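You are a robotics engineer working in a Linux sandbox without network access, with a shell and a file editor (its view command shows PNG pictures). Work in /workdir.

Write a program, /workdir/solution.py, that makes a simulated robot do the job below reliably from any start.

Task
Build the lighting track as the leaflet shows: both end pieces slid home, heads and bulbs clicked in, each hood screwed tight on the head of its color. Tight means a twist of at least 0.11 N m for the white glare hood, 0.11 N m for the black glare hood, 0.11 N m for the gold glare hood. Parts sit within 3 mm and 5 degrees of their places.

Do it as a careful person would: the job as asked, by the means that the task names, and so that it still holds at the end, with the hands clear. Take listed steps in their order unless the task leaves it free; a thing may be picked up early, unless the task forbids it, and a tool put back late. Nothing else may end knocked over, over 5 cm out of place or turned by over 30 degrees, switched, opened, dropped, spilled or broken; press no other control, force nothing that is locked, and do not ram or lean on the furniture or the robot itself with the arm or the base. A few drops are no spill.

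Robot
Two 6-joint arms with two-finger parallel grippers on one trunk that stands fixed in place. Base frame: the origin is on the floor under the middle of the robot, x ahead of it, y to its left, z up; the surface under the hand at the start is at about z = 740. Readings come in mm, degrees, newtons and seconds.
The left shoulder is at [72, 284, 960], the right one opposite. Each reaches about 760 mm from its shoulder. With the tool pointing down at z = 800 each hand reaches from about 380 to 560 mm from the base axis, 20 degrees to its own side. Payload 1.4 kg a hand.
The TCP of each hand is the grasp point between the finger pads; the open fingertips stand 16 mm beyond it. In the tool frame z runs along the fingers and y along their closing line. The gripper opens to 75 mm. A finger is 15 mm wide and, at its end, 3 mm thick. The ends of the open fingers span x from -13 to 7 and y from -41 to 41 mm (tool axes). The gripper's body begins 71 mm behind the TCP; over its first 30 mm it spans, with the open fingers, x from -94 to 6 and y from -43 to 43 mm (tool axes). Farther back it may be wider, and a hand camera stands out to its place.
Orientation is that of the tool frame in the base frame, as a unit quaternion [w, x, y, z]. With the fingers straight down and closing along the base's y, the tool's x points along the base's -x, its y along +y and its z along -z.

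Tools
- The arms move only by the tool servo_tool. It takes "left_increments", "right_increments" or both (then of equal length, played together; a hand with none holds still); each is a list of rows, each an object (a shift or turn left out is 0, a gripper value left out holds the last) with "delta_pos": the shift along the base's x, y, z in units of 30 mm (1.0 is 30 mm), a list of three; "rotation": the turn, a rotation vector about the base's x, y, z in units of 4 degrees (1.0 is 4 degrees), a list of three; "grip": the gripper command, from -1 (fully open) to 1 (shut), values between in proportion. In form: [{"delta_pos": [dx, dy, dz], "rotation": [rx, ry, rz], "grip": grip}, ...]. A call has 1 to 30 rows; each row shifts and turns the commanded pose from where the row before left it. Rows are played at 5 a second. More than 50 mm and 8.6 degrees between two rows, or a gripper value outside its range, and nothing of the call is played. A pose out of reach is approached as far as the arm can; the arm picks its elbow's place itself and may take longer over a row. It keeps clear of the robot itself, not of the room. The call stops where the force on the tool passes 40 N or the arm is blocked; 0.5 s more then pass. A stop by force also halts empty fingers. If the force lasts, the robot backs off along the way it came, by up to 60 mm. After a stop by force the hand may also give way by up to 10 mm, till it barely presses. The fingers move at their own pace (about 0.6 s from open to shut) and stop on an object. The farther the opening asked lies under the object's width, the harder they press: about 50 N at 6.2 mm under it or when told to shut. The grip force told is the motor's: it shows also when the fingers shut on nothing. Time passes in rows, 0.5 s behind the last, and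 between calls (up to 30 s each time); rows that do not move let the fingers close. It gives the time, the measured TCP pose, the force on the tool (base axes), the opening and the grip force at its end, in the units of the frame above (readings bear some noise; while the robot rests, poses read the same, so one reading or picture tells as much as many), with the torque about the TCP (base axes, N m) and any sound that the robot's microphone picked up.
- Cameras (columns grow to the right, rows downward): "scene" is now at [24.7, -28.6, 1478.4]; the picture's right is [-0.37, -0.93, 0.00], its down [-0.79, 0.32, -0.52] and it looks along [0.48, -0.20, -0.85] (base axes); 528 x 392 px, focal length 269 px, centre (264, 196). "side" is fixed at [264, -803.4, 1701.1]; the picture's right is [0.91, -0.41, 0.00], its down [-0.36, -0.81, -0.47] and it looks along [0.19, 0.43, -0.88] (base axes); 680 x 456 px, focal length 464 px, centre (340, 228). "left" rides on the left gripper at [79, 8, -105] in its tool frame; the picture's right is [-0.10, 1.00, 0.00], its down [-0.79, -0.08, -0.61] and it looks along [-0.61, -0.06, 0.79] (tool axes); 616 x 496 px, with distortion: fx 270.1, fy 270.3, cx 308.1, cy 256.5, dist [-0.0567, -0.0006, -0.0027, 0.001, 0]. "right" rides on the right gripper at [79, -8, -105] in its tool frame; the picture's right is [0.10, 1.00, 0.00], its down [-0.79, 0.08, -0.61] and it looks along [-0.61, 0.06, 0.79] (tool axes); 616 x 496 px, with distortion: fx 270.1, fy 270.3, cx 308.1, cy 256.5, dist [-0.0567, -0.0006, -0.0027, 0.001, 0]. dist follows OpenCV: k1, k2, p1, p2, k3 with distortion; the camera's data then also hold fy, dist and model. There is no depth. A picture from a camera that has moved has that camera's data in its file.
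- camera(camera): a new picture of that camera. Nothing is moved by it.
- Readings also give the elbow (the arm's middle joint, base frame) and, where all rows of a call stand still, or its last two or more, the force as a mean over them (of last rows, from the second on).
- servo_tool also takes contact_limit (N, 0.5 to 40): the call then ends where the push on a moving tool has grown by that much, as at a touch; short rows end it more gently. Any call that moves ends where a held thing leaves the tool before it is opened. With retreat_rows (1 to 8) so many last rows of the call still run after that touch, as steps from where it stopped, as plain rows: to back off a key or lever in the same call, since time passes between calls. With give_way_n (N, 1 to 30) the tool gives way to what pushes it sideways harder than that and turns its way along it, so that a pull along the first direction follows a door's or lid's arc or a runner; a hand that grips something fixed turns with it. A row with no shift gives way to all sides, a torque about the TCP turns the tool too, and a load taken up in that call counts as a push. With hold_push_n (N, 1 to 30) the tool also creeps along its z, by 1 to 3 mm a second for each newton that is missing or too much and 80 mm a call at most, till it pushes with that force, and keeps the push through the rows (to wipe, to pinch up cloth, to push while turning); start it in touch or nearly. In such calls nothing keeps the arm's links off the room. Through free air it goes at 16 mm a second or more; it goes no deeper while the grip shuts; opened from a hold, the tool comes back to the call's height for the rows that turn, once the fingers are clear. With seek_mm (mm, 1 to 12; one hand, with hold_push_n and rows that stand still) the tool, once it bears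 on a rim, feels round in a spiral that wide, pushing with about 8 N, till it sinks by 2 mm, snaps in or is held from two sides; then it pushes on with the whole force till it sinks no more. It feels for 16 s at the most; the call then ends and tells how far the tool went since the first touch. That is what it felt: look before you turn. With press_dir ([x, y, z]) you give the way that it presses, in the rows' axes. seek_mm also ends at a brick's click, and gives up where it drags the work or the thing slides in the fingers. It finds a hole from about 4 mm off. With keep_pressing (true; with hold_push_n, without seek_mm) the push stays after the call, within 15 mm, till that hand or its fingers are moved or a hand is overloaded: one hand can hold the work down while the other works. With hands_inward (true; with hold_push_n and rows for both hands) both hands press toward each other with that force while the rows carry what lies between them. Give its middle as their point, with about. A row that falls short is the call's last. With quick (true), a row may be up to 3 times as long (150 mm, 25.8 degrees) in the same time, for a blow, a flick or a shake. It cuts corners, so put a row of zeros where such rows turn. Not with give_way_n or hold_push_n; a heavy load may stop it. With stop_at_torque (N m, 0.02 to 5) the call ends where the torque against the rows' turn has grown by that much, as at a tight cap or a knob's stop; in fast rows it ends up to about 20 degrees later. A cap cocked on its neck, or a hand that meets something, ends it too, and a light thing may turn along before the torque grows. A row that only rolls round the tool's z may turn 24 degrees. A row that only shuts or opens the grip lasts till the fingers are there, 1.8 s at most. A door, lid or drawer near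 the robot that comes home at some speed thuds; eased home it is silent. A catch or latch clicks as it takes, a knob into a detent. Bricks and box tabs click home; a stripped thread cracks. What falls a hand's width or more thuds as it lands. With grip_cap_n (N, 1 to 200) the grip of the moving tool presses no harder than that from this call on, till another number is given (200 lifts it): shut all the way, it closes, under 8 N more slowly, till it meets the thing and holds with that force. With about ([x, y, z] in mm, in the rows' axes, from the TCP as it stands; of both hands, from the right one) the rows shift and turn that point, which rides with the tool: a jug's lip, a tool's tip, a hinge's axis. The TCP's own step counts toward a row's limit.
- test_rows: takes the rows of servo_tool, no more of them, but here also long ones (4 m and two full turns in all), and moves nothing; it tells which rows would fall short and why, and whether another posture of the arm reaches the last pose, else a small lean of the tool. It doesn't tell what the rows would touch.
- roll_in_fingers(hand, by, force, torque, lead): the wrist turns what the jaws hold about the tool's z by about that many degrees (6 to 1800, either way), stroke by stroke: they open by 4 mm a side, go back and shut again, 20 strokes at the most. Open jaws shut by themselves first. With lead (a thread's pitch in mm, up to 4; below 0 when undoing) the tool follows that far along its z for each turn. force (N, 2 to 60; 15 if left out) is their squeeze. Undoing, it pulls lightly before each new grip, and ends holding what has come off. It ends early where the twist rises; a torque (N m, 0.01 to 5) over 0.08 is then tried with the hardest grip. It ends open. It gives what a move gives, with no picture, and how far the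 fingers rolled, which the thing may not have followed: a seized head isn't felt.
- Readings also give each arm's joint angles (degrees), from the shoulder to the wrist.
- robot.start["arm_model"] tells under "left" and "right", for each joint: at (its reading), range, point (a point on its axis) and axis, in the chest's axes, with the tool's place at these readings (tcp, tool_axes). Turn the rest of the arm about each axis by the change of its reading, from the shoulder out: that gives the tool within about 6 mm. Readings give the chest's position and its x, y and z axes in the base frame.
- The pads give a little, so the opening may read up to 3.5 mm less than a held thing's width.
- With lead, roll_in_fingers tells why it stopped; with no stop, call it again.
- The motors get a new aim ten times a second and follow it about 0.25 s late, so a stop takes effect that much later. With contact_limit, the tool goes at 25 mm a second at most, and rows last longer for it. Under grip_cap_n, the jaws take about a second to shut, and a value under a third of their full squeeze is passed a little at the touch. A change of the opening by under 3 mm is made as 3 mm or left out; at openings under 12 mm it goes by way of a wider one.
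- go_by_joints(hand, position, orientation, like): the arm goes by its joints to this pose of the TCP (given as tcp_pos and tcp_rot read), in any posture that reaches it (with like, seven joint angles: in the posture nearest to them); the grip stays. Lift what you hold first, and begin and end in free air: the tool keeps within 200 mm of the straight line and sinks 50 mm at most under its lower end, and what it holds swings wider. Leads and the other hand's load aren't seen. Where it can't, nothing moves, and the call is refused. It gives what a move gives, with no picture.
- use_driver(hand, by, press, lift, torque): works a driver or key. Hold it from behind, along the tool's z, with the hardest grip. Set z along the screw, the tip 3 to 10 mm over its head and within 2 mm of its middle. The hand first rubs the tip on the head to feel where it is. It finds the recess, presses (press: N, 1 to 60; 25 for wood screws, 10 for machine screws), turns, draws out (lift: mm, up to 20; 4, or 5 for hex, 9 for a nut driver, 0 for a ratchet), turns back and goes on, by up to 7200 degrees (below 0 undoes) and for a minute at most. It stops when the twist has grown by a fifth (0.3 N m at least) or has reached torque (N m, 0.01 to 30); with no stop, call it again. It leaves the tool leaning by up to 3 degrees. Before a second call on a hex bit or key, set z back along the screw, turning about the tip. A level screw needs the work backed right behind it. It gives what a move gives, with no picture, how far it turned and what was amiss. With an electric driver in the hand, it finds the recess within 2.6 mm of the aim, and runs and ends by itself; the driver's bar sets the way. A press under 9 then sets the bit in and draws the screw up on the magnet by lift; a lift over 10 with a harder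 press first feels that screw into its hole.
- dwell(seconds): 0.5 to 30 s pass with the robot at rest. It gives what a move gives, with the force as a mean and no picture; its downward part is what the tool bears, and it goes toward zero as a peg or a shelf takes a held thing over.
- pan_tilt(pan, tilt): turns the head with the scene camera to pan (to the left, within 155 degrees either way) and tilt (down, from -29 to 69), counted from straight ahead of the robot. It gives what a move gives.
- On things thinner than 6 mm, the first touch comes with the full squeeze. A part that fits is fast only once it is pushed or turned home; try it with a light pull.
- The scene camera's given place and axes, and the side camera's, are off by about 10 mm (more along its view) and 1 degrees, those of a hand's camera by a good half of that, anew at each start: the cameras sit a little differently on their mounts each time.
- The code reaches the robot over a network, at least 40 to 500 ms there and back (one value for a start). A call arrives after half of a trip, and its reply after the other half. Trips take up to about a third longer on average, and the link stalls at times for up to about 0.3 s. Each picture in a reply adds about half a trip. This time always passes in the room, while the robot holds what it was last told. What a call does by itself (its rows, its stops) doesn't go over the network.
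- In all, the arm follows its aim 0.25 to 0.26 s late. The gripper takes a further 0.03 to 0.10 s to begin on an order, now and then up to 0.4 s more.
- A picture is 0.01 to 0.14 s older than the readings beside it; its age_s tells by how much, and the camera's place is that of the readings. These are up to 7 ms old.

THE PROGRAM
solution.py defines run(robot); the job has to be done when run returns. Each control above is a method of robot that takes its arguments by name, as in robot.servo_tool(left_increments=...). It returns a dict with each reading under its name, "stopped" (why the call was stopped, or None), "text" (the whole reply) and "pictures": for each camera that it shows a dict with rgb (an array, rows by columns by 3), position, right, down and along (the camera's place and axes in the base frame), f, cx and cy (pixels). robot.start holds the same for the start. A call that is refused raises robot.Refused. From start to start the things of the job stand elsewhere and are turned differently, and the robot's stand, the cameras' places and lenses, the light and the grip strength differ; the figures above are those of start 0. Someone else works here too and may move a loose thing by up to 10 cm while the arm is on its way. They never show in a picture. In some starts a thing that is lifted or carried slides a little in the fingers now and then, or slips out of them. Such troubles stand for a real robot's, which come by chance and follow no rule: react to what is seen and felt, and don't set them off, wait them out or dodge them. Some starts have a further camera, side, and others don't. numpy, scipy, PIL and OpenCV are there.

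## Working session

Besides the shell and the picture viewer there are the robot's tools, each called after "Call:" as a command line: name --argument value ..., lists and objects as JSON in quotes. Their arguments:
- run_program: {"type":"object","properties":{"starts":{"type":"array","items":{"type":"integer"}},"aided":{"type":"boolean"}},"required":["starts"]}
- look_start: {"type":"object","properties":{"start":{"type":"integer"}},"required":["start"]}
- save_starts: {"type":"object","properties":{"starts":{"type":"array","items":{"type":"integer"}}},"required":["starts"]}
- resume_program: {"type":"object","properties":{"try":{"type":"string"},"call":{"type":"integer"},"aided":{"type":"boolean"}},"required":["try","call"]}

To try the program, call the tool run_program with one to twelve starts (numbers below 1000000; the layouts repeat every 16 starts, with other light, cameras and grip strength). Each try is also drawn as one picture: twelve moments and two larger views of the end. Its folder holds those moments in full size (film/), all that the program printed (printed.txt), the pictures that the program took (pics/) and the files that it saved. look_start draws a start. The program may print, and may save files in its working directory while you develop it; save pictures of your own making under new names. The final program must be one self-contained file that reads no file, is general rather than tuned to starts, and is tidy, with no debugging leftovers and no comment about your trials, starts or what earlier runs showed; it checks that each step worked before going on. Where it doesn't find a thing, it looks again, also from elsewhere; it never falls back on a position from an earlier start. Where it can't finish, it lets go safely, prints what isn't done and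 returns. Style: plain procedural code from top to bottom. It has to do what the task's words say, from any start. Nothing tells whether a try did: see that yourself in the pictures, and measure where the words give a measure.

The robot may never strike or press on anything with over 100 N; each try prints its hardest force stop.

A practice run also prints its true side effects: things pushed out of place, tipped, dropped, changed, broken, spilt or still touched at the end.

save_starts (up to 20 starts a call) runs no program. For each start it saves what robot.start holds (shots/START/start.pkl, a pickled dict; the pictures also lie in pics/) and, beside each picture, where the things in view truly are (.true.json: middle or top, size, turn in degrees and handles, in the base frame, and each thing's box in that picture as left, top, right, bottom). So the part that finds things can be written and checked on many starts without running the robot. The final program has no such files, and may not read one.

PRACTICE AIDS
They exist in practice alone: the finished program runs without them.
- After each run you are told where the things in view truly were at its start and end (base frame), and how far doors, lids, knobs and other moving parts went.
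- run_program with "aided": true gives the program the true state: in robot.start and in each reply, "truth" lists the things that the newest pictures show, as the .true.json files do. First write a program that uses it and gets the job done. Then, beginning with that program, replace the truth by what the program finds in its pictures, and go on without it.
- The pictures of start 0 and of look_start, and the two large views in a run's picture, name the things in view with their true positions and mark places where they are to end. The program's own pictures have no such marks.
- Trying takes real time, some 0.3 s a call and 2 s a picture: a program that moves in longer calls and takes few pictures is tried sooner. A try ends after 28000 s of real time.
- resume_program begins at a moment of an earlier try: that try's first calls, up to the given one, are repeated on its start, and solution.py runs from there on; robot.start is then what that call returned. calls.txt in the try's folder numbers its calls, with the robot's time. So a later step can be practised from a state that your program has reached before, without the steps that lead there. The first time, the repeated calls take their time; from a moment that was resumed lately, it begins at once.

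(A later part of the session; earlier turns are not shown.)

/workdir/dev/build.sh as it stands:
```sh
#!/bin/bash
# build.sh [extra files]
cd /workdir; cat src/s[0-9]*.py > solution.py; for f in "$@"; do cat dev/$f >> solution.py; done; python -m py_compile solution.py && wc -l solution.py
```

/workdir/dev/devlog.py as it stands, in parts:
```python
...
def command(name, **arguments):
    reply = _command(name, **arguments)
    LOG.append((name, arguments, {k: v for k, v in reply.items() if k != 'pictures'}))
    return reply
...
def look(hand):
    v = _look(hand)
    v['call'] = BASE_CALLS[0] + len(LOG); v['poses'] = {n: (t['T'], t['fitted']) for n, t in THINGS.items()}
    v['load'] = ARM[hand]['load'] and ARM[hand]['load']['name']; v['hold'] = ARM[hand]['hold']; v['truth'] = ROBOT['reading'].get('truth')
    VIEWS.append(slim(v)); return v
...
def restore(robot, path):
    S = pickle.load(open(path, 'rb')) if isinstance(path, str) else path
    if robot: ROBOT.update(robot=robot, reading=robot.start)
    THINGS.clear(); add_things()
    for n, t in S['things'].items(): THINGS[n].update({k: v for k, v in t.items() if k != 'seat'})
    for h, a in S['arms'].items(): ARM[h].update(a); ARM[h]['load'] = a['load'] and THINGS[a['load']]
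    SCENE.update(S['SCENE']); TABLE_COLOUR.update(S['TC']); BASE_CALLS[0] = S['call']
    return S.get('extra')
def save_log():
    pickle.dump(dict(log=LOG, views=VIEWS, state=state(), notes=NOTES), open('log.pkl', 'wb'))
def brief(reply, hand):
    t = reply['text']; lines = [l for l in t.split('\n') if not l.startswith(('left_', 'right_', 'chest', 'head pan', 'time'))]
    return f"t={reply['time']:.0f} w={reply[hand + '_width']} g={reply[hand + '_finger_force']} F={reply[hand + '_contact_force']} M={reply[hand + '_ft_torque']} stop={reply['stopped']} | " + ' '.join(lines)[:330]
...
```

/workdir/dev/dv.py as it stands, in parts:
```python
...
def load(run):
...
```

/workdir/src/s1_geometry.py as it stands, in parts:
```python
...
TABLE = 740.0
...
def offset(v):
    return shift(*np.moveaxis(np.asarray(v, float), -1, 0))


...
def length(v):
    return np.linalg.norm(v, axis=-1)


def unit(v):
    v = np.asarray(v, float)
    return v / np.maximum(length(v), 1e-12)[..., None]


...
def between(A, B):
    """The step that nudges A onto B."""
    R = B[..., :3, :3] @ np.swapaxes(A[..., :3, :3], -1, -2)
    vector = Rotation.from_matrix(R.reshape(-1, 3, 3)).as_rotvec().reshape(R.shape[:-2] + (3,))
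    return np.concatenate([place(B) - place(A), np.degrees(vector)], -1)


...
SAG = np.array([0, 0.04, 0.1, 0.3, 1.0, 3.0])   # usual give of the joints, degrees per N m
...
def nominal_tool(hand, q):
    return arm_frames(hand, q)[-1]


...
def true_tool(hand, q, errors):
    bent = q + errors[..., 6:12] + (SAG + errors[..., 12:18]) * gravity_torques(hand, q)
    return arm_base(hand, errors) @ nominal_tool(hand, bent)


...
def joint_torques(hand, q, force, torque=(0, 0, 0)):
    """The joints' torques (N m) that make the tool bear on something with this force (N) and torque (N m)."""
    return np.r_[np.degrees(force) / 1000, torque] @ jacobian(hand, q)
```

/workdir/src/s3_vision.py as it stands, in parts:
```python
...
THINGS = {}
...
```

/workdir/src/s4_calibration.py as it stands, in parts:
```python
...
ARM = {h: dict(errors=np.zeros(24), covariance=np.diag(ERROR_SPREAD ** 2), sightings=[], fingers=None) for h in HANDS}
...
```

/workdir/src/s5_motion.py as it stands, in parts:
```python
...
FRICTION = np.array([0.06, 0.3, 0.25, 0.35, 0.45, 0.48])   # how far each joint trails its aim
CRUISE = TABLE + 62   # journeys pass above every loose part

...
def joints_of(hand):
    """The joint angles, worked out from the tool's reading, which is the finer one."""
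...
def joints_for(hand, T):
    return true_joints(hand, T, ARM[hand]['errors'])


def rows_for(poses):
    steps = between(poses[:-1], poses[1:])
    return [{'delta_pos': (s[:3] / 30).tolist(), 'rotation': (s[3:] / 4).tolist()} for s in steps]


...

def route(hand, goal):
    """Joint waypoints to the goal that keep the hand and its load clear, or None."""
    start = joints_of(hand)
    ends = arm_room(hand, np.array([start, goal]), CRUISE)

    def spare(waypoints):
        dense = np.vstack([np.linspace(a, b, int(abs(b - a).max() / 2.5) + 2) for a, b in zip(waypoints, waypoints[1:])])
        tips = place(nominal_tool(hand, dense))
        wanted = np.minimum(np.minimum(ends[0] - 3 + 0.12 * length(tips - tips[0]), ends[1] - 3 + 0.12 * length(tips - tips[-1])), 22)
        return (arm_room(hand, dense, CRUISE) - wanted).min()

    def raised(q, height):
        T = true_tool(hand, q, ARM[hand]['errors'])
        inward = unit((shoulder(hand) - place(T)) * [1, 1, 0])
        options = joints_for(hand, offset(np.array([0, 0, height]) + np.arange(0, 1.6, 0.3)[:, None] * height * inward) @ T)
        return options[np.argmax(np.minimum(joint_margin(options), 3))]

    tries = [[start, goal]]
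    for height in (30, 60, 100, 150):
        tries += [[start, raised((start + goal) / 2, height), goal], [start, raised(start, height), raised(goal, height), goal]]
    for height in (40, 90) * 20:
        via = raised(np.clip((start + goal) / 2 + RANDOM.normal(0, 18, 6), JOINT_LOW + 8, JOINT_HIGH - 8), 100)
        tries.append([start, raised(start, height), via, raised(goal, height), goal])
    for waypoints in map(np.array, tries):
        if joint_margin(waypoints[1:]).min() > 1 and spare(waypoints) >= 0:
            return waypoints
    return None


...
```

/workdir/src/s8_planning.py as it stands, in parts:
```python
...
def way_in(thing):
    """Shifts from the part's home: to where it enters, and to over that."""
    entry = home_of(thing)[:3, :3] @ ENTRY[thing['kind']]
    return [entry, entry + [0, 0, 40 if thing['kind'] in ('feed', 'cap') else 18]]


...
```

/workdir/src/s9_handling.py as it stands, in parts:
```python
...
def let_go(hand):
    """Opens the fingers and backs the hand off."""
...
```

```bash
cd /workdir; cat src/s9_handling.py; echo -------; cat dev/devlog.py dev/e3.py dev/e4.py dev/lib.py dev/show.py dev/mock.py
```

```text
# ---------------------------------------------------------------- handling

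def lose(thing):
    thing.update(last=place(thing['T']), T=None, fitted=False)


def close_fit(view, thing, T, stiffness, others, reach=14):
    """Fits one thing to a close view, from about the pose T."""
    maps = loose_evidence(view, others)
    starts = [T, match(view, maps, thing['model'], T[None], reach, detail=70)[0][0]]
    fit = max((fit_edges(view, thing['model'], start, T, stiffness, others, (7, 5, 4, 3, 2)) for start in starts), key=lambda f: f['support'])
    total, telling, _ = agreement(view, maps, thing['model'], fit['T'])
    fit['purity'] = total / max(telling, 50)
    return fit


def inspect(hand, thing):
    """Looks at a lying part from close by and corrects its pose."""
    view = look(hand)
    flat = np.allclose(levelled(thing, shift(0, 0, 1) @ thing['T']), thing['T'], atol=0.2)
    fit = close_fit(view, thing, thing['T'], spring(4, 4, 1.5, 0.7, 0.7, 5) if flat else spring(4, 4, 2, 3, 3, 4), known_things(thing))
    if fit['support'] < 0.4 or fit['purity'] < 0.4:
        lose(thing)
        search([view])
        raise Setback(f'the {thing["name"]} is not where it was')
    return fit['T']


def measure_hold(hand, view):
    """Measures how the part sits between the fingers."""
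    arm = ARM[hand]
    thing, tool = arm['load'], view['tool']
    axes = np.kron(np.eye(2), tool[:3, :3])
    fingers = dict(model=gripper_model(view['width']), T=tool)
    bare = {**view, 'clear': view['inside']}
    T = tool @ arm['hold']
    fit = fit_edges(bare, thing['model'], T, T, axes @ spring(3, 1, 3, 2, 5, 3) @ axes.T, [fingers], (10, 7, 5, 4, 3, 2))
    thing['T'], arm['hold'] = fit['T'], inverse(tool) @ fit['T']
    return fit


def pick_up(thing, leg):
    hand = leg['hand']
    set_grip(hand, opening_for(leg['width']))
    travel(hand, joints_for(hand, hover(thing['T'] @ leg['grasp'])))
    tool = inspect(hand, thing) @ leg['grasp']
    move_straight(hand, nudged(tool, 0.45 * between(tool, hover(tool))), 10)
    thing['T'] = inspect(hand, thing)
    tool = thing['T'] @ leg['grasp']
    move_straight(hand, tool, 8)
    settle(hand, tool, 1.5)
    hold = inverse(tool_of(hand)) @ thing['T']
    hold[1, 3] = inverse(leg['grasp'])[1, 3]
    set_grip(hand, 0)
    ARM[hand].update(load=thing, hold=hold)
    move_straight(hand, hover(tool), 10)
    return measure_hold(hand, look(hand))


def local_shift(view, origin, held):
    """How far off the track and what is fitted on it appear in a close view, as a pose to put before theirs."""
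    fixed = [t for t in known_things() if t['fitted'] or t['kind'] == 'track']
    stiffness, step = spring(2.5, 2.5, 2, 0.3, 0.3, 0.3), np.zeros(6)
    for reach in (7, 5, 3, 2, 2):
        C = nudged(offset(origin), step) @ offset(-origin)
        H, b = stiffness, -stiffness @ step
        for t in fixed:
            edges = visible_edges(view, t['model'], C @ t['T'], known_things(t))
            near = length(edges['X'] - origin) < 150
            terms = edge_equations(view, {key: value[near] for key, value in edges.items()}, reach, origin)
            H, b = H + terms[0], b + terms[1]
        step = step + np.linalg.solve(H, b)
    return nudged(offset(origin), step) @ offset(-origin)


def aim(hand, home):
    """Looks at the held part and its place together. Gives the tool's pose that puts the part home."""
    view = look(hand)
    measure_hold(hand, view)
    return local_shift(view, place(home), ARM[hand]['load']) @ home @ inverse(ARM[hand]['hold'])


def line_up(hand, thing):
    """Brings the held part before its place. Gives the tool's pose that puts it home."""
    way, table = way_in(thing), grasps(thing)
    homes = home_of(thing) @ table['alike']
    costs = stance_costs(hand, homes @ inverse(ARM[hand]['hold']), width_of(hand), obstacles_for(hand, thing), way)
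    if thing['kind'] == 'hood':
        costs = np.max([np.roll(costs, k) for k in range(4)], 0)
    home = homes[costs.argmin()]
    travel(hand, joints_for(hand, offset(way[1]) @ home @ inverse(ARM[hand]['hold'])))
    tool = aim(hand, home)
    for _ in range(4):
        move_straight(hand, offset(way[0]) @ tool, 8)
        settle(hand, offset(way[0]) @ tool)
        tool = aim(hand, home)
        miss = between(offset(way[0]) @ tool, tool_of(hand))
        if length(miss[:3]) < 0.9 and length(miss[3:]) < 0.8:
            break
    return tool, home


def let_go(hand):
    """Opens the fingers and backs the hand off."""
    arm, tool = ARM[hand], tool_of(hand)
    arm['load']['T'] = tool @ arm['hold']
    set_grip(hand, opening_for(width_of(hand)))
    arm.update(load=None, hold=None)
    move_straight(hand, hover(tool), 12)


def put_down(hand, thing, rest):
    tools = rest @ grasps(thing)['alike'] @ inverse(ARM[hand]['hold'])
    tool = tools[stance_costs(hand, tools, width_of(hand), obstacles_for(hand, thing)).argmin()]
    travel(hand, joints_for(hand, hover(tool)))
    move_straight(hand, shift(0, 0, 6) @ tool, 12)
    move_straight(hand, tool, 3)
    let_go(hand)
    thing.update(T=levelled(thing, thing['T']), shunned=0.0)
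    thing['T'] = inspect(hand, thing)
-------


# ---- development logging
import pickle, time, os
LOG = []; VIEWS = []; BASE_CALLS = [0]; NOTES = []
_command = command
def command(name, **arguments):
    reply = _command(name, **arguments)
    LOG.append((name, arguments, {k: v for k, v in reply.items() if k != 'pictures'}))
    return reply
_look = look
def look(hand):
    v = _look(hand)
    v['call'] = BASE_CALLS[0] + len(LOG); v['poses'] = {n: (t['T'], t['fitted']) for n, t in THINGS.items()}
    v['load'] = ARM[hand]['load'] and ARM[hand]['load']['name']; v['hold'] = ARM[hand]['hold']; v['truth'] = ROBOT['reading'].get('truth')
    VIEWS.append(slim(v)); return v
def slim(view):
    return {k: v for k, v in view.items() if k not in ('smooth', 'tones', 'zone')}
def state():
    things = {n: {k: v for k, v in t.items() if k not in ('model', 'base')} for n, t in THINGS.items()}
    arms = {h: {**a, 'load': a.get('load') and a['load']['name']} for h, a in ARM.items()}
    return dict(things=things, arms=arms, SCENE=SCENE, TC=TABLE_COLOUR, call=BASE_CALLS[0] + len(LOG))
def checkpoint(name, **extra):
    pickle.dump({**state(), 'extra': extra}, open(f'ck_{name}.pkl', 'wb')); print(f'[ck {name} call {BASE_CALLS[0] + len(LOG)} t {ROBOT["reading"]["time"]:.0f}]')
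def restore(robot, path):
    S = pickle.load(open(path, 'rb')) if isinstance(path, str) else path
    if robot: ROBOT.update(robot=robot, reading=robot.start)
    THINGS.clear(); add_things()
    for n, t in S['things'].items(): THINGS[n].update({k: v for k, v in t.items() if k != 'seat'})
    for h, a in S['arms'].items(): ARM[h].update(a); ARM[h]['load'] = a['load'] and THINGS[a['load']]
    SCENE.update(S['SCENE']); TABLE_COLOUR.update(S['TC']); BASE_CALLS[0] = S['call']
    return S.get('extra')
def save_log():
    pickle.dump(dict(log=LOG, views=VIEWS, state=state(), notes=NOTES), open('log.pkl', 'wb'))
def brief(reply, hand):
    t = reply['text']; lines = [l for l in t.split('\n') if not l.startswith(('left_', 'right_', 'chest', 'head pan', 'time'))]
    return f"t={reply['time']:.0f} w={reply[hand + '_width']} g={reply[hand + '_finger_force']} F={reply[hand + '_contact_force']} M={reply[hand + '_ft_torque']} stop={reply['stopped']} | " + ' '.join(lines)[:330]
np.set_printoptions(precision=1, suppress=True, linewidth=170)
def run(robot):
    try:
        begin(robot)
        views = calibrate('left') + calibrate('right')
        find_leaflet(views); search(views); command('dwell', seconds=0.5)
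        checkpoint('survey')
        print('missing', [t['name'] for t in missing_things()])
        th = THINGS['power feed']; t, leg = next_leg(th); hand = leg['hand']; print(t['name'], hand, leg['cost'])
        fit = pick_up(th, leg); print('hold', fit['support'], between(inverse(leg['grasp']), ARM[hand]['hold']), width_of(hand))
        tool, home = line_up(hand, th); print('miss', between(offset(way_in(th)[0]) @ tool, tool_of(hand)), 'local', between(home @ inverse(ARM[hand]['hold']), tool))
        command('dwell', seconds=0.5); checkpoint('feed', tool=tool, home=home, hand=hand)
        d = -unit(way_in(th)[0] * [1, 1, 0])
        r = command('servo_tool', **{hand + '_increments': [{}] * 15}, hold_push_n=12, press_dir=d.tolist()); print(brief(r, hand), between(tool, tool_of(hand)))
        r = command('servo_tool', **{hand + '_increments': [{}] * 10}, hold_push_n=25, press_dir=d.tolist()); print(brief(r, hand), between(tool, tool_of(hand)))
        print('rel', between(aim(hand, home), tool_of(hand)))
        let_go(hand); look(hand)
    finally:
        save_log()
def run(robot):
    restore(robot, '/workdir/runs/008_start10/ck_survey.pkl')
    try:
        hand = 'left'; tool = THINGS['track']['T'] @ shift(0, 55, 24) @ rz(90) @ DOWN @ shift(0, 0, -PAD)
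        set_grip(hand, 55); travel(hand, joints_for(hand, hover(tool))); move_straight(hand, tool, 8); settle(hand, tool); set_grip(hand, 0)
        look(hand)
        q0 = joints_of(hand); aim = q0 + ARM[hand]['lag']
        for j in range(6):
            for f in (1, 2, 0, -1, -2, 0):
                new = q0 + np.eye(6)[j] * f * (1, 1, 1, 2, 3, 2)[j]
                r = command('servo_tool', left_increments=rows_for(nominal_tool(hand, np.linspace(aim, new, 4))) + [{}] * 4); aim = new
                NOTES.append((aim, joints_of(hand), r['left_mean force'], r['left_ft_torque'], r['stopped']))
                if abs(f) == 2: look(hand)
        set_grip(hand, 55); NOTES.append((aim, joints_of(hand), [0, 0, 0], [0, 0, 0], None)); move_straight(hand, hover(tool), 8)
    finally:
        save_log()
import pickle,sys,time,glob,json
sys.path.insert(0,'/workdir/dev')
for _f in sorted(glob.glob('/workdir/src/s[0-9]*.py')): exec(compile(open(_f).read(),_f,'exec'))
from mont import mont
np.set_printoptions(precision=2,suppress=True,linewidth=170)
def reset():
    THINGS.clear(); TABLE_COLOUR.clear()
    for h in HANDS: ARM[h].update(errors=np.zeros(24),covariance=np.diag(ERROR_SPREAD**2),sightings=[],fingers=None)
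def old_views(run):
    log=pickle.load(open(f'/workdir/runs/{run}/log.pkl','rb')); V=[]; last=None
    for name,kw,rep in log:
        if 'left_tcp_pos' in rep: last=rep
        if name=='camera':
            h=kw['camera']; v=make_view(rep['pictures'][h],h); v['truth']=rep.get('truth'); v['rep']=last
            if h in HANDS: v.update(q=np.delete(last[h+'_joint angles'],2),width=last[h+'_width'])
            V.append(v)
    return V,log
def draw(v,things,scale=1.5,gain=1.4,others=None):
    im=cv2.resize(np.clip(v['rgb'][...,::-1]*gain,0,255).astype(np.uint8),None,fx=scale,fy=scale,interpolation=cv2.INTER_CUBIC)
    for t in things:
        e=visible_edges(v,t['model'],t['T'],[o for o in things if o is not t])
        for p in e['pixels']: cv2.circle(im,tuple(np.round(((p+.5)*scale-.5)*8).astype(int)),5,(0,255,0),-1,cv2.LINE_AA,3)
    return im
def load_survey(run):
    D=pickle.load(open(f'/workdir/runs/{run}/log.pkl','rb')); E=D['extra']; reset()
    ARM.update(E['ARM']); THINGS.update(E['THINGS']); SCENE.update(E['SCENE']); TABLE_COLOUR.update(E['TC'])
    for t in THINGS.values(): t['model']=make_model(t['kind'],t['colour'])
    for v in E['views']+[E['head']]: sort_tones(v)
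    return E['views'],E['head'],D
def truth_of(D):
    out={}
    for rep in [D['start']]+[r for _,_,r in D['log']]:
        for t in rep.get('truth') or []:
            key=t['name'] if 'spot' not in t['name'] else t['name']+str(round(t['centre'][0]/20))+str(round(t['centre'][1]/20))
            out[key]=t
    return list(out.values())
def compare(D,verbose=True):
    tr=[t for t in truth_of(D) if 'centre' in t]
    alias=lambda n:{'bulb':'spot bulb'}.get(n[:-2],n.replace(' head',' track head').replace(' hood',' glare hood') if 'block' not in n else n)
    P=[];out=[]
    for t in THINGS.values():
        if t['kind'] in('track',): continue
        c=[u for u in tr if u['name']==alias(t['name'])]
        if t['T'] is None: out.append((t,None)); continue
        if not c: continue
        u=min(c,key=lambda u:length(np.array(u['centre'])-place(t['T']))); out.append((t,u))
        if t['kind']!='leaflet' and length(np.array(u['centre'])-place(t['T']))<60: P.append(np.r_[place(t['T']),u['centre']])
    P=np.array(P); f=lambda p:(apply(shift(p[0],p[1],0)@rz(p[2]),P[:,:3])-P[:,3:])[:,:2].ravel()
    p=least_squares(f,np.zeros(3),loss='soft_l1',f_scale=2).x; F=shift(p[0],p[1],0)@rz(p[2])
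    for t,u in out:
        if u is None: print('   MISSING',t['name']); continue
        T=F@t['T']; e=place(T)-u['centre']; tilt=np.degrees(np.arccos(np.clip(T[2,2],-1,1))); yaw=np.degrees(np.arctan2(T[1,0],T[0,0])); d=t.get('dbg',{})
        dy=0 if t['kind'] in ROUND else (yaw-u['yaw']+90)%180-90 if 'block' in t['kind'] else (yaw-u['yaw']+180)%360-180
        bad=abs(e[1])>15 if t['kind']=='leaflet' else (length(e)>4.5 or abs(tilt-u['tilt'])>3 or abs(dy)>4 or d.get('support',0)<.55)
        if verbose or bad: print('  ','BAD' if bad else '   ',f"{t['name']:11s} e={e.round(1)} tilt {tilt:.0f}/{u['tilt']} dyaw {dy:.0f} sup {d.get('support',0):.2f} pur {d.get('purity',0):.2f} sc {d.get('score',0):.0f}")
    return F
def load_found(s):
    import os
    f=f'/workdir/dev/found{s}.pkl'; V,H,D=load_survey(f'007_start{s}')
    if not os.path.exists(f):
        TABLE_COLOUR.clear()
        for v in V: sort_tones(v)
        find_leaflet(V); find_things(V); pickle.dump({n:t['T'] for n,t in THINGS.items()},open(f,'wb'))
    THINGS.clear(); add_things()
    for n,T in pickle.load(open(f,'rb')).items(): THINGS[n]['T']=T
    return V,H,D
ORDER=['power feed','end cap']+[c+' head' for c in COLOURS]+[f'bulb {i}' for i in (1,2,3)]+[c+' hood' for c in COLOURS]
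exec(open('/workdir/dev/devlog.py').read()); np.set_printoptions(precision=2,suppress=True,linewidth=170)
def load_run(run):
    D=pickle.load(open(f'/workdir/runs/{run}/log.pkl','rb')); restore(None,D['state']); return D
def at_view(v):
    for n,(T,f) in v['poses'].items(): THINGS[n].update(T=T,fitted=f)
    for h in HANDS: ARM[h].update(load=None,hold=None)
    if v['load']: ARM[v['camera']].update(load=THINGS[v['load']],hold=v['hold']); THINGS[v['load']]['T']=v['tool']@v['hold']
    sort_tones(v)
def show(V,cols=4,scale=.75,gain=1.4,overlay=True):
    ims=[]
    for v in V:
        at_view(v); im=draw(v,[t for t in known_things() if t['kind']!='leaflet'] if overlay else [],scale,gain); im=cv2.rotate(im,cv2.ROTATE_180); cv2.putText(im,f"{v['call']} {v['camera']}",(5,18),0,.6,(0,255,255),2); ims.append(im)
    mont(ims,cols,rot=False)
def zoom(v,p,things=(),h=40,s=6,gain=1.3):
    c=project(v,p)[0]; c0=np.round(c).astype(int)-h
    M=np.float32([[s,0,-c0[0]*s+s/2-.5],[0,s,-c0[1]*s+s/2-.5]]); im=cv2.warpAffine(np.clip(v['rgb'][...,::-1]*gain,0,255).astype(np.uint8),M,(2*h*s,2*h*s),flags=cv2.INTER_CUBIC)
    for t in things:
        for q in visible_edges({**v,'clear':v['inside']},t['model'],t['T'],[o for o in things if o is not t])['pixels']: cv2.circle(im,tuple(np.round((q-c0+.5)*s-.5).astype(int)),1,(0,255,0),-1)
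    return im
exec(open('/workdir/dev/lib.py').read())
D=load_run(sys.argv[1]); V=D['views']; sel=eval('V['+sys.argv[2]+']') if ':' in sys.argv[2] else [v for v in V if v['call'] in eval('['+sys.argv[2]+']')]
show(sel,int(sys.argv[3]) if len(sys.argv)>3 else 4,float(sys.argv[4]) if len(sys.argv)>4 else .72,overlay=len(sys.argv)<6)
# kinematic mock robot: pictures are replayed stills
import pickle,numpy as np
class Mock:
    class Refused(Exception): pass
    def __init__(s,N,start,head):
        s.N=N; s.start=start; s.head=head; s.t=0; s.calls=0
        s.T={h:N['nominal_tool'](h,np.delete(start[h+'_joint angles'],2)) for h in ('left','right')}; s.w={'left':75.,'right':75.}
    def reply(s):
        r={'time':s.t,'stopped':None,'text':''}
        for h,T in s.T.items():
            x,y,z,w=s.N['Rotation'].from_matrix(T[:3,:3]).as_quat(); r[h+'_tcp_rot']=[w,x,y,z]; r[h+'_tcp_pos']=T[:3,3].tolist(); r[h+'_joint angles']=np.insert(s.N['nominal_joints'](h,T),2,0).tolist(); r[h+'_width']=s.w[h]
        return r
    def servo_tool(s,**kw):
        s.calls+=1
        for h in s.T:
            for r in kw.get(h+'_increments',[]):
                d=np.r_[np.array(r.get('delta_pos',[0,0,0]))*30,np.array(r.get('rotation',[0,0,0]))*4]
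                assert np.linalg.norm(d[:3])<=50 and np.linalg.norm(d[3:])<=8.6,d
                s.T[h]=s.N['nudged'](s.T[h],d); s.t+=.2
        s.t+=.5; return s.reply()
    def pan_tilt(s,**kw): return s.reply()
    def camera(s,camera): return {'pictures':{camera:s.head if camera=='scene' else s.start['pictures'][camera]}}
```

View /workdir/start0/pics/000_side.png

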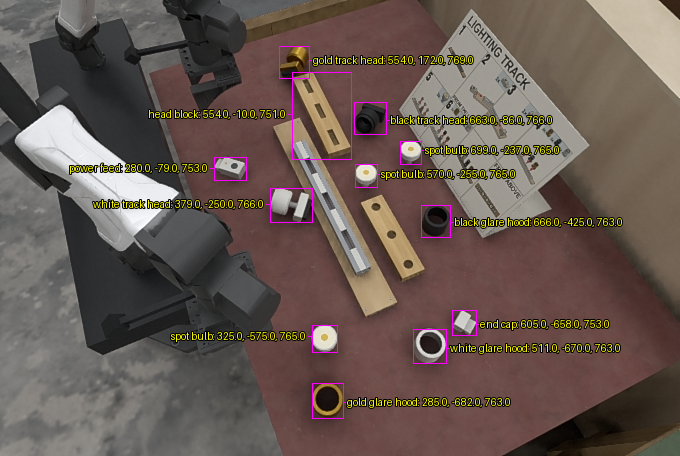

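```bash
cd /workdir
ls runs/008_start10 runs/009*; cat runs/008_start10/printed.txt | tail -20; OMP_NUM_THREADS=1 python dev/show.py 008_start10 -8:
```

```text
runs/008_start10:
calls.txt
ck_feed.pkl
ck_survey.pkl
film
film.png
log.pkl
pics
printed.txt
solution.py

runs/009_start10:
calls.txt
film
film.png
log.pkl
pics
printed.txt
solution.py
[ck survey call 50 t 161]
missing []
power feed left 2.2521936324954956
hold 0.8372461034896526 [-0.5  0.1 -0.3 -0.9  1.8  0.5] 35.1
miss [ 0.7  0.2  0.4  0.2  0.3 -0. ] local [ 0.7  1.1  0.8  0.  -0.   0. ]
[ck feed call 79 t 212]
t=216 w=35.1 g=53.0 F=[-3.4, 12.2, -10.0] M=[0.62, -0.11, -0.19] stop=None | left joints allow a turn about the tool's z of: [10.0, -220.0] [0.8 9.2 4.5 4.3 0.2 0.7]
t=219 w=35.1 g=52.5 F=[2.6, 22.5, -8.4] M=[0.6, -0.15, -0.34] stop=None | left joints allow a turn about the tool's z of: [20.0, -220.0] [ 1.7  1.2 16.9 10.8  0.6  1.2]
rel [-0.1  1.8 17.9 22.8  2.1  1.5]
```

View /workdir/pics/a.png

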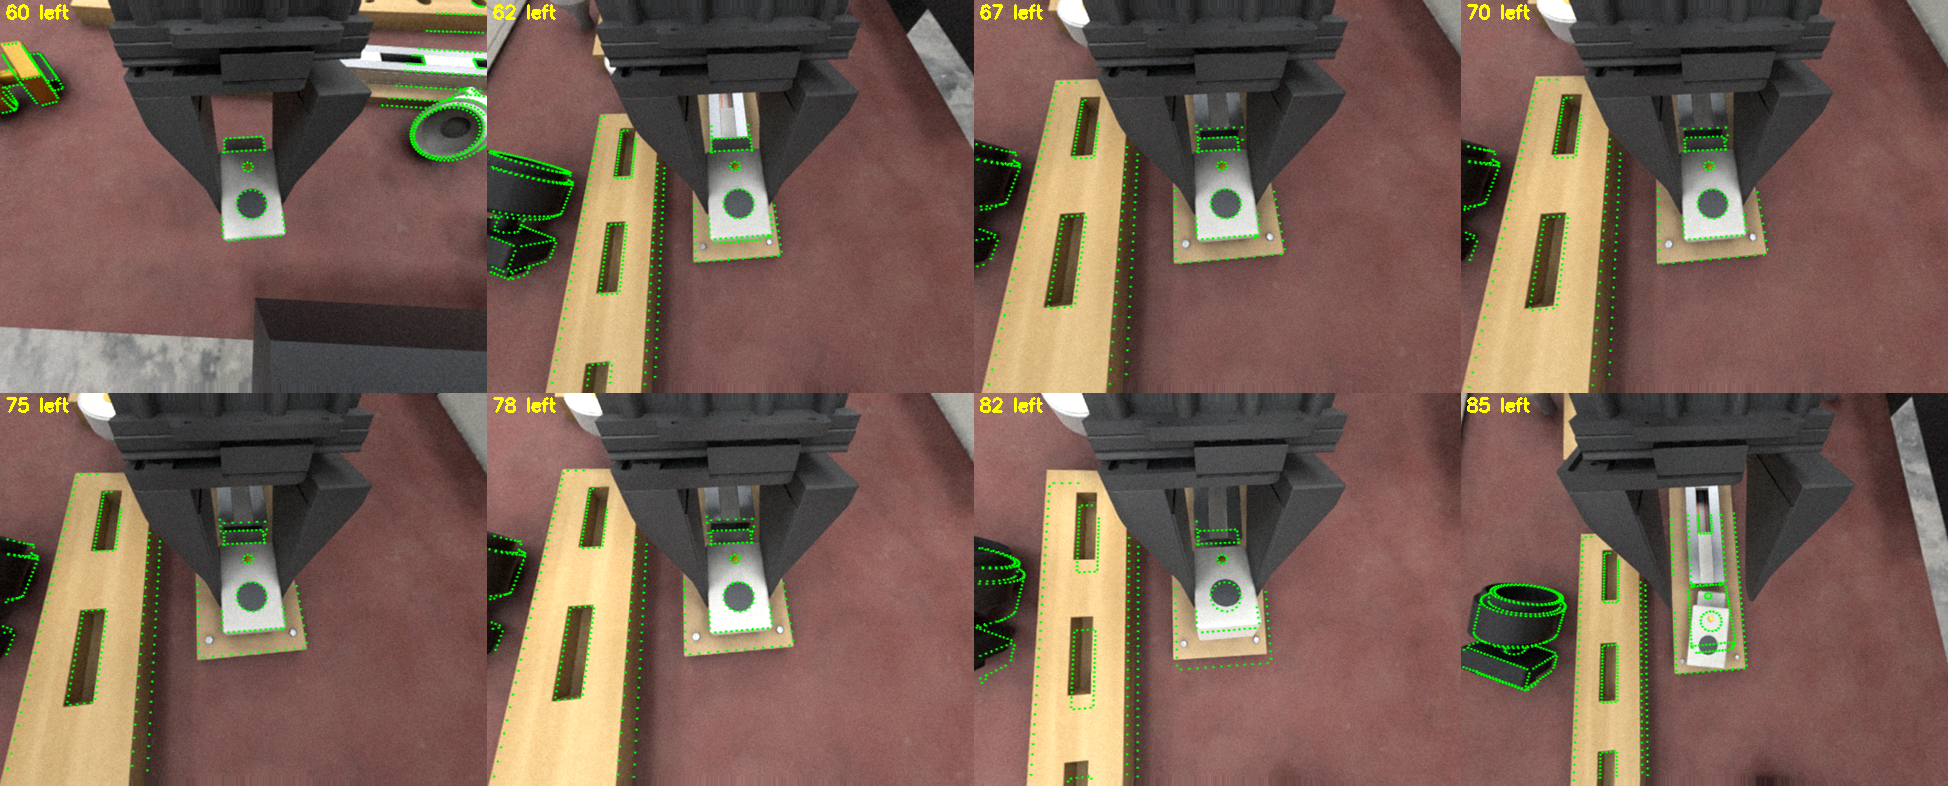

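```bash
cd /workdir; python - <<'EOF'
import re
p='src/s5_motion.py'; s=open(p).read()
s=s.replace('''CRUISE = TABLE + 62''','''STIFFNESS = np.array([5.3, 5.3, 5.2, 0.3, 0.18, 0.16])     # N m for each degree that it is held behind its aim
CRUISE = TABLE + 62''')
s=s.replace('''def route(hand, goal):''','''def pressing_aim(hand, T, force):
    """Joint aims beyond the pose T, at which the tool stands at T if it meets this force."""
    q = joints_for(hand, T)
    return q + joint_torques(hand, q, force) * (1 / STIFFNESS + SAG + ARM[hand]['errors'][12:18])


def bear(hand, T, force, rows=3):
    """Lets the tool bear on the work at T with this force (N), without its soft wrist turning aside."""
    aim = pressing_aim(hand, T, force)
    start = joints_of(hand) + ARM[hand]['lag']
    step = between(nominal_tool(hand, start), nominal_tool(hand, aim))
    rows = max(rows, int(length(step[:3]) / 20) + 1, int(length(step[3:]) / 4) + 1)
    reply = command('servo_tool', **{hand + '_increments': rows_for(nominal_tool(hand, np.linspace(start, aim, rows + 1))) + [{}]})
    ARM[hand]['lag'] = aim - joints_of(hand) if not reply['stopped'] else np.zeros(6)
    return reply


def loaded_tool(hand):
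    """The tool's pose, allowing for how the joints give under what it bears on."""
    arm = ARM[hand]
    torques = STIFFNESS * (arm['lag'] - np.clip(arm['lag'], -FRICTION, FRICTION))
    return true_tool(hand, joints_of(hand) - (SAG + arm['errors'][12:18]) * torques, arm['errors'])


def route(hand, goal):''')
open(p,'w').write(s)
EOF
cat > dev/e5.py <<'EOF'
def run(robot):
    X = restore(robot, '/workdir/runs/008_start10/ck_feed.pkl'); hand, tool, home = X['hand'], X['tool'], X['home']
    try:
        th = THINGS['power feed']; d = -unit(way_in(th)[0] * [1, 1, 0]); down = np.array([0, 0, -3.0])
        def rep(tag, r): print(tag, between(tool, loaded_tool(hand)), brief(r, hand)[:200].replace("left joints allow a turn about the tool's z of", ''))
        rep('low', bear(hand, offset(-22 * d) @ tool, down))
        for s in (-17, -12, -6, 0):
            rep(s, bear(hand, offset(s * d) @ tool, down + d, 4)); look(hand)
        for f in (3, 6, 9, 12, 16, 20, 24):
            s = min(between(tool, loaded_tool(hand))[:3] @ d, 0)
            rep(f'F{f}', bear(hand, offset(s * d) @ tool, down + f * d, 4)); look(hand)
        rep('rel', bear(hand, offset(s * d) @ tool, 0 * d, 4)); look(hand)
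        let_go(hand); look(hand)
    finally:
        save_log()
EOF
dev/build.sh devlog.py e5.py
```

```text
1740 solution.py
```

Call:
resume_program --try "008_start10" --call 79 --aided true

```text
start 10: the program ran to its end; ended at 253 s after 28 calls; force stops 0; side effects: none; picture: runs/010_start10/film.png
truly, at the start (base frame, mm): power feed middle [220.0, 436.0, 753.0], turned 8.0 degrees; end cap middle [356.0, -64.0, 753.0], turned -49.0 degrees; white track head middle [330.0, 218.0, 766.0], turned -150.0 degrees; black track head middle [595.0, 501.0, 766.0], turned -21.0 degrees; gold track head middle [353.0, 705.0, 766.0], turned -137.0 degrees; spot bulb middle [597.0, 220.0, 765.0], turned -138.0 degrees; spot bulb middle [502.0, 358.0, 765.0], turned -91.0 degrees; spot bulb middle [213.0, 185.0, 765.0], turned -154.0 degrees; white glare hood middle [532.0, -187.0, 763.0], turned 55.0 degrees; black glare hood middle [607.0, -69.0, 763.0], turned 66.0 degrees; gold glare hood middle [342.0, -214.0, 763.0], turned 120.0 degrees; bulb block middle [540.0, 206.0, 751.0], turned -87.0 degrees; head block middle [511.0, 540.0, 751.0], turned -90.0 degrees
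truly, at the end (base frame, mm): power feed middle [411.0, 480.0, 765.0], turned -90.0 degrees; end cap middle [356.0, -64.0, 753.0], turned -49.0 degrees; white track head middle [330.0, 218.0, 766.0], turned -150.0 degrees; black track head middle [595.0, 501.0, 766.0], turned -21.0 degrees; gold track head middle [353.0, 705.0, 766.0], turned -137.0 degrees; spot bulb middle [597.0, 220.0, 765.0], turned -138.0 degrees; spot bulb middle [502.0, 358.0, 765.0], turned -91.0 degrees; spot bulb middle [213.0, 185.0, 765.0], turned -154.0 degrees; white glare hood middle [532.0, -187.0, 763.0], turned 55.0 degrees; black glare hood middle [607.0, -69.0, 763.0], turned 66.0 degrees; gold glare hood middle [342.0, -214.0, 763.0], turned 120.0 degrees; head block middle [511.0, 540.0, 751.0], turned -90.0 degrees; bulb block middle [540.0, 206.0, 751.0], turned -87.0 degrees; leaflet middle [788.0, 223.0, 873.0], turned -92.0 degrees
low [ 0.6 22.5  1.   0.5  0.   0.1] t=214 w=35.1 g=52.4 F=[2.8, 0.1, 2.9] M=[0.06, -0.03, -0.07] stop=None | : [10.0, -230.0]
-17 [ 2.1 19.9  1.5  0.7 -0.3 -0. ] t=216 w=35.1 g=52.6 F=[4.1, 3.0, 1.9] M=[0.14, -0.03, -0.02] stop=None | : [10.0, -230.0]
-12 [ 2.2 14.9  1.5  0.5 -0.5 -0.1] t=218 w=35.1 g=53.2 F=[3.6, 2.5, 1.3] M=[0.16, -0.02, -0.03] stop=None | : [10.0, -230.0]
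-6 [ 2.7 12.5  1.7  0.8 -0.4 -0.1] t=221 w=35.1 g=52.8 F=[-0.6, 7.9, -0.9] M=[0.11, -0.03, -0.11] stop=None | : [10.0, -230.0]
0 [ 1.9 11.7  2.8  2.4 -0.2 -0.1] t=224 w=35.1 g=52.8 F=[0.2, 11.1, -3.9] M=[0.24, -0.02, -0.12] stop=None | : [10.0, -230.0]
F3 [-0.1  9.2  0.6 -0.5 -0.2  0.9] t=227 w=35.1 g=52.8 F=[-5.5, -2.5, 5.8] M=[0.62, -0.34, -0.08] stop=None | : [10.0, -230.0]
F6 [ 0.1  7.2  1.1 -0.1 -0.5  0.3] t=230 w=35.1 g=52.5 F=[2.6, 2.6, 7.1] M=[0.22, -0.1, 0.0] stop=None | : [10.0, -230.0]
F9 [-0.5  5.4  1.5  0.  -0.2  0.2] t=233 w=35.1 g=53.0 F=[1.6, 5.0, 8.3] M=[0.34, -0.14, -0.03] stop=None | : [10.0, -230.0]
F12 [-0.7  3.4  1.9  0.  -0.1  0.3] t=236 w=35.1 g=52.1 F=[-1.4, 4.5, 8.5] M=[0.59, -0.22, -0.07] stop=None | : [10.0, -230.0]
F16 [-0.1  1.4  2.7 -0.  -0.   0.3] t=238 w=35.1 g=52.5 F=[-1.7, 8.9, 10.5] M=[0.61, -0.27, -0.22] stop=None | : [10.0, -230.0]
F20 [-0.4  1.   3.8  0.6 -0.1  0.2] t=241 w=35.1 g=53.0 F=[-0.9, 18.3, 11.0] M=[0.37, -0.13, -0.32] stop=None | : [10.0, -230.0]
F24 [-0.3  1.8  4.6  1.  -0.1 -0.2] t=244 w=35.1 g=53.3 F=[0.8, 20.4, 8.6] M=[0.55, -0.06, -0.24] stop=None | : [10.0, -220.0]
rel [ 1.5 -1.6  0.9 -1.5 -0.6 -0. ] t=248 w=35.1 g=53.3 F=[-2.1, 0.1, -0.7] M=[-0.04, -0.02, 0.04] stop=None | : [10.0, -230.0]
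```

```bash
cd /workdir; OMP_NUM_THREADS=1 python dev/show.py 010_start10 -8: ; python - <<'EOF'
import pickle
D=pickle.load(open('/workdir/runs/010_start10/log.pkl','rb'))
print(D['log'][-5][2]['text'])
print([t for t in D['log'][-1][2]['truth'] if 'feed' in t['name'] or 'place' in str(t)])
EOF
ls runs/010_start10/film
```

```text
time: 247.5
left_tcp_pos: [408.1, 489.8, 778.6]
left_tcp_rot: [-0.127, 0.663, 0.727, 0.127]
left_contact_force: [-2.1, 0.1, -0.7]
left_ft_torque: [-0.04, -0.02, 0.04]
left_width: 35.1
left_finger_force: 53.3
left_joint angles: [-14.3, 37.5, 0.0, 110.9, 27.3, 110.3, -99.8]
left_elbow: [235.2, 344.2, 1169.0]
right_tcp_pos: [150.1, -580.7, 1008.7]
right_tcp_rot: [-0.001, 0.586, 0.81, 0.002]
right_contact_force: [0.3, 0.7, -0.2]
right_ft_torque: [0.02, 0.03, -0.02]
right_width: 75.1
right_finger_force: 0.1
right_joint angles: [-72.2, 15.3, 0.0, 80.7, 84.2, 89.9, -0.4]
right_elbow: [87.1, -385.0, 1214.9]
left joints allow a turn about the tool's z of: [10.0, -230.0]
chest position: [-0.1, -0.0, 960.0]
chest axes: [[1.0, 0.0, 0.0], [0.0, 1.0, 0.0], [0.0, 0.0, 1.0]]
head pan, tilt: [0.0, 55.0]
[{'name': 'power feed', 'centre': [411.0, 480.0, 765.0], 'size': [72.0, 36.0, 26.0], 'yaw': -90.0, 'tilt': 0, 'foot_top_z': [752.0, 778.0]}]
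00_159s.png
01_168s.png
02_178s.png
03_178s.png
04_188s.png
05_199s.png
06_209s.png
07_221s.png
08_233s.png
09_233s.png
10_248s.png
11_253s.png
```

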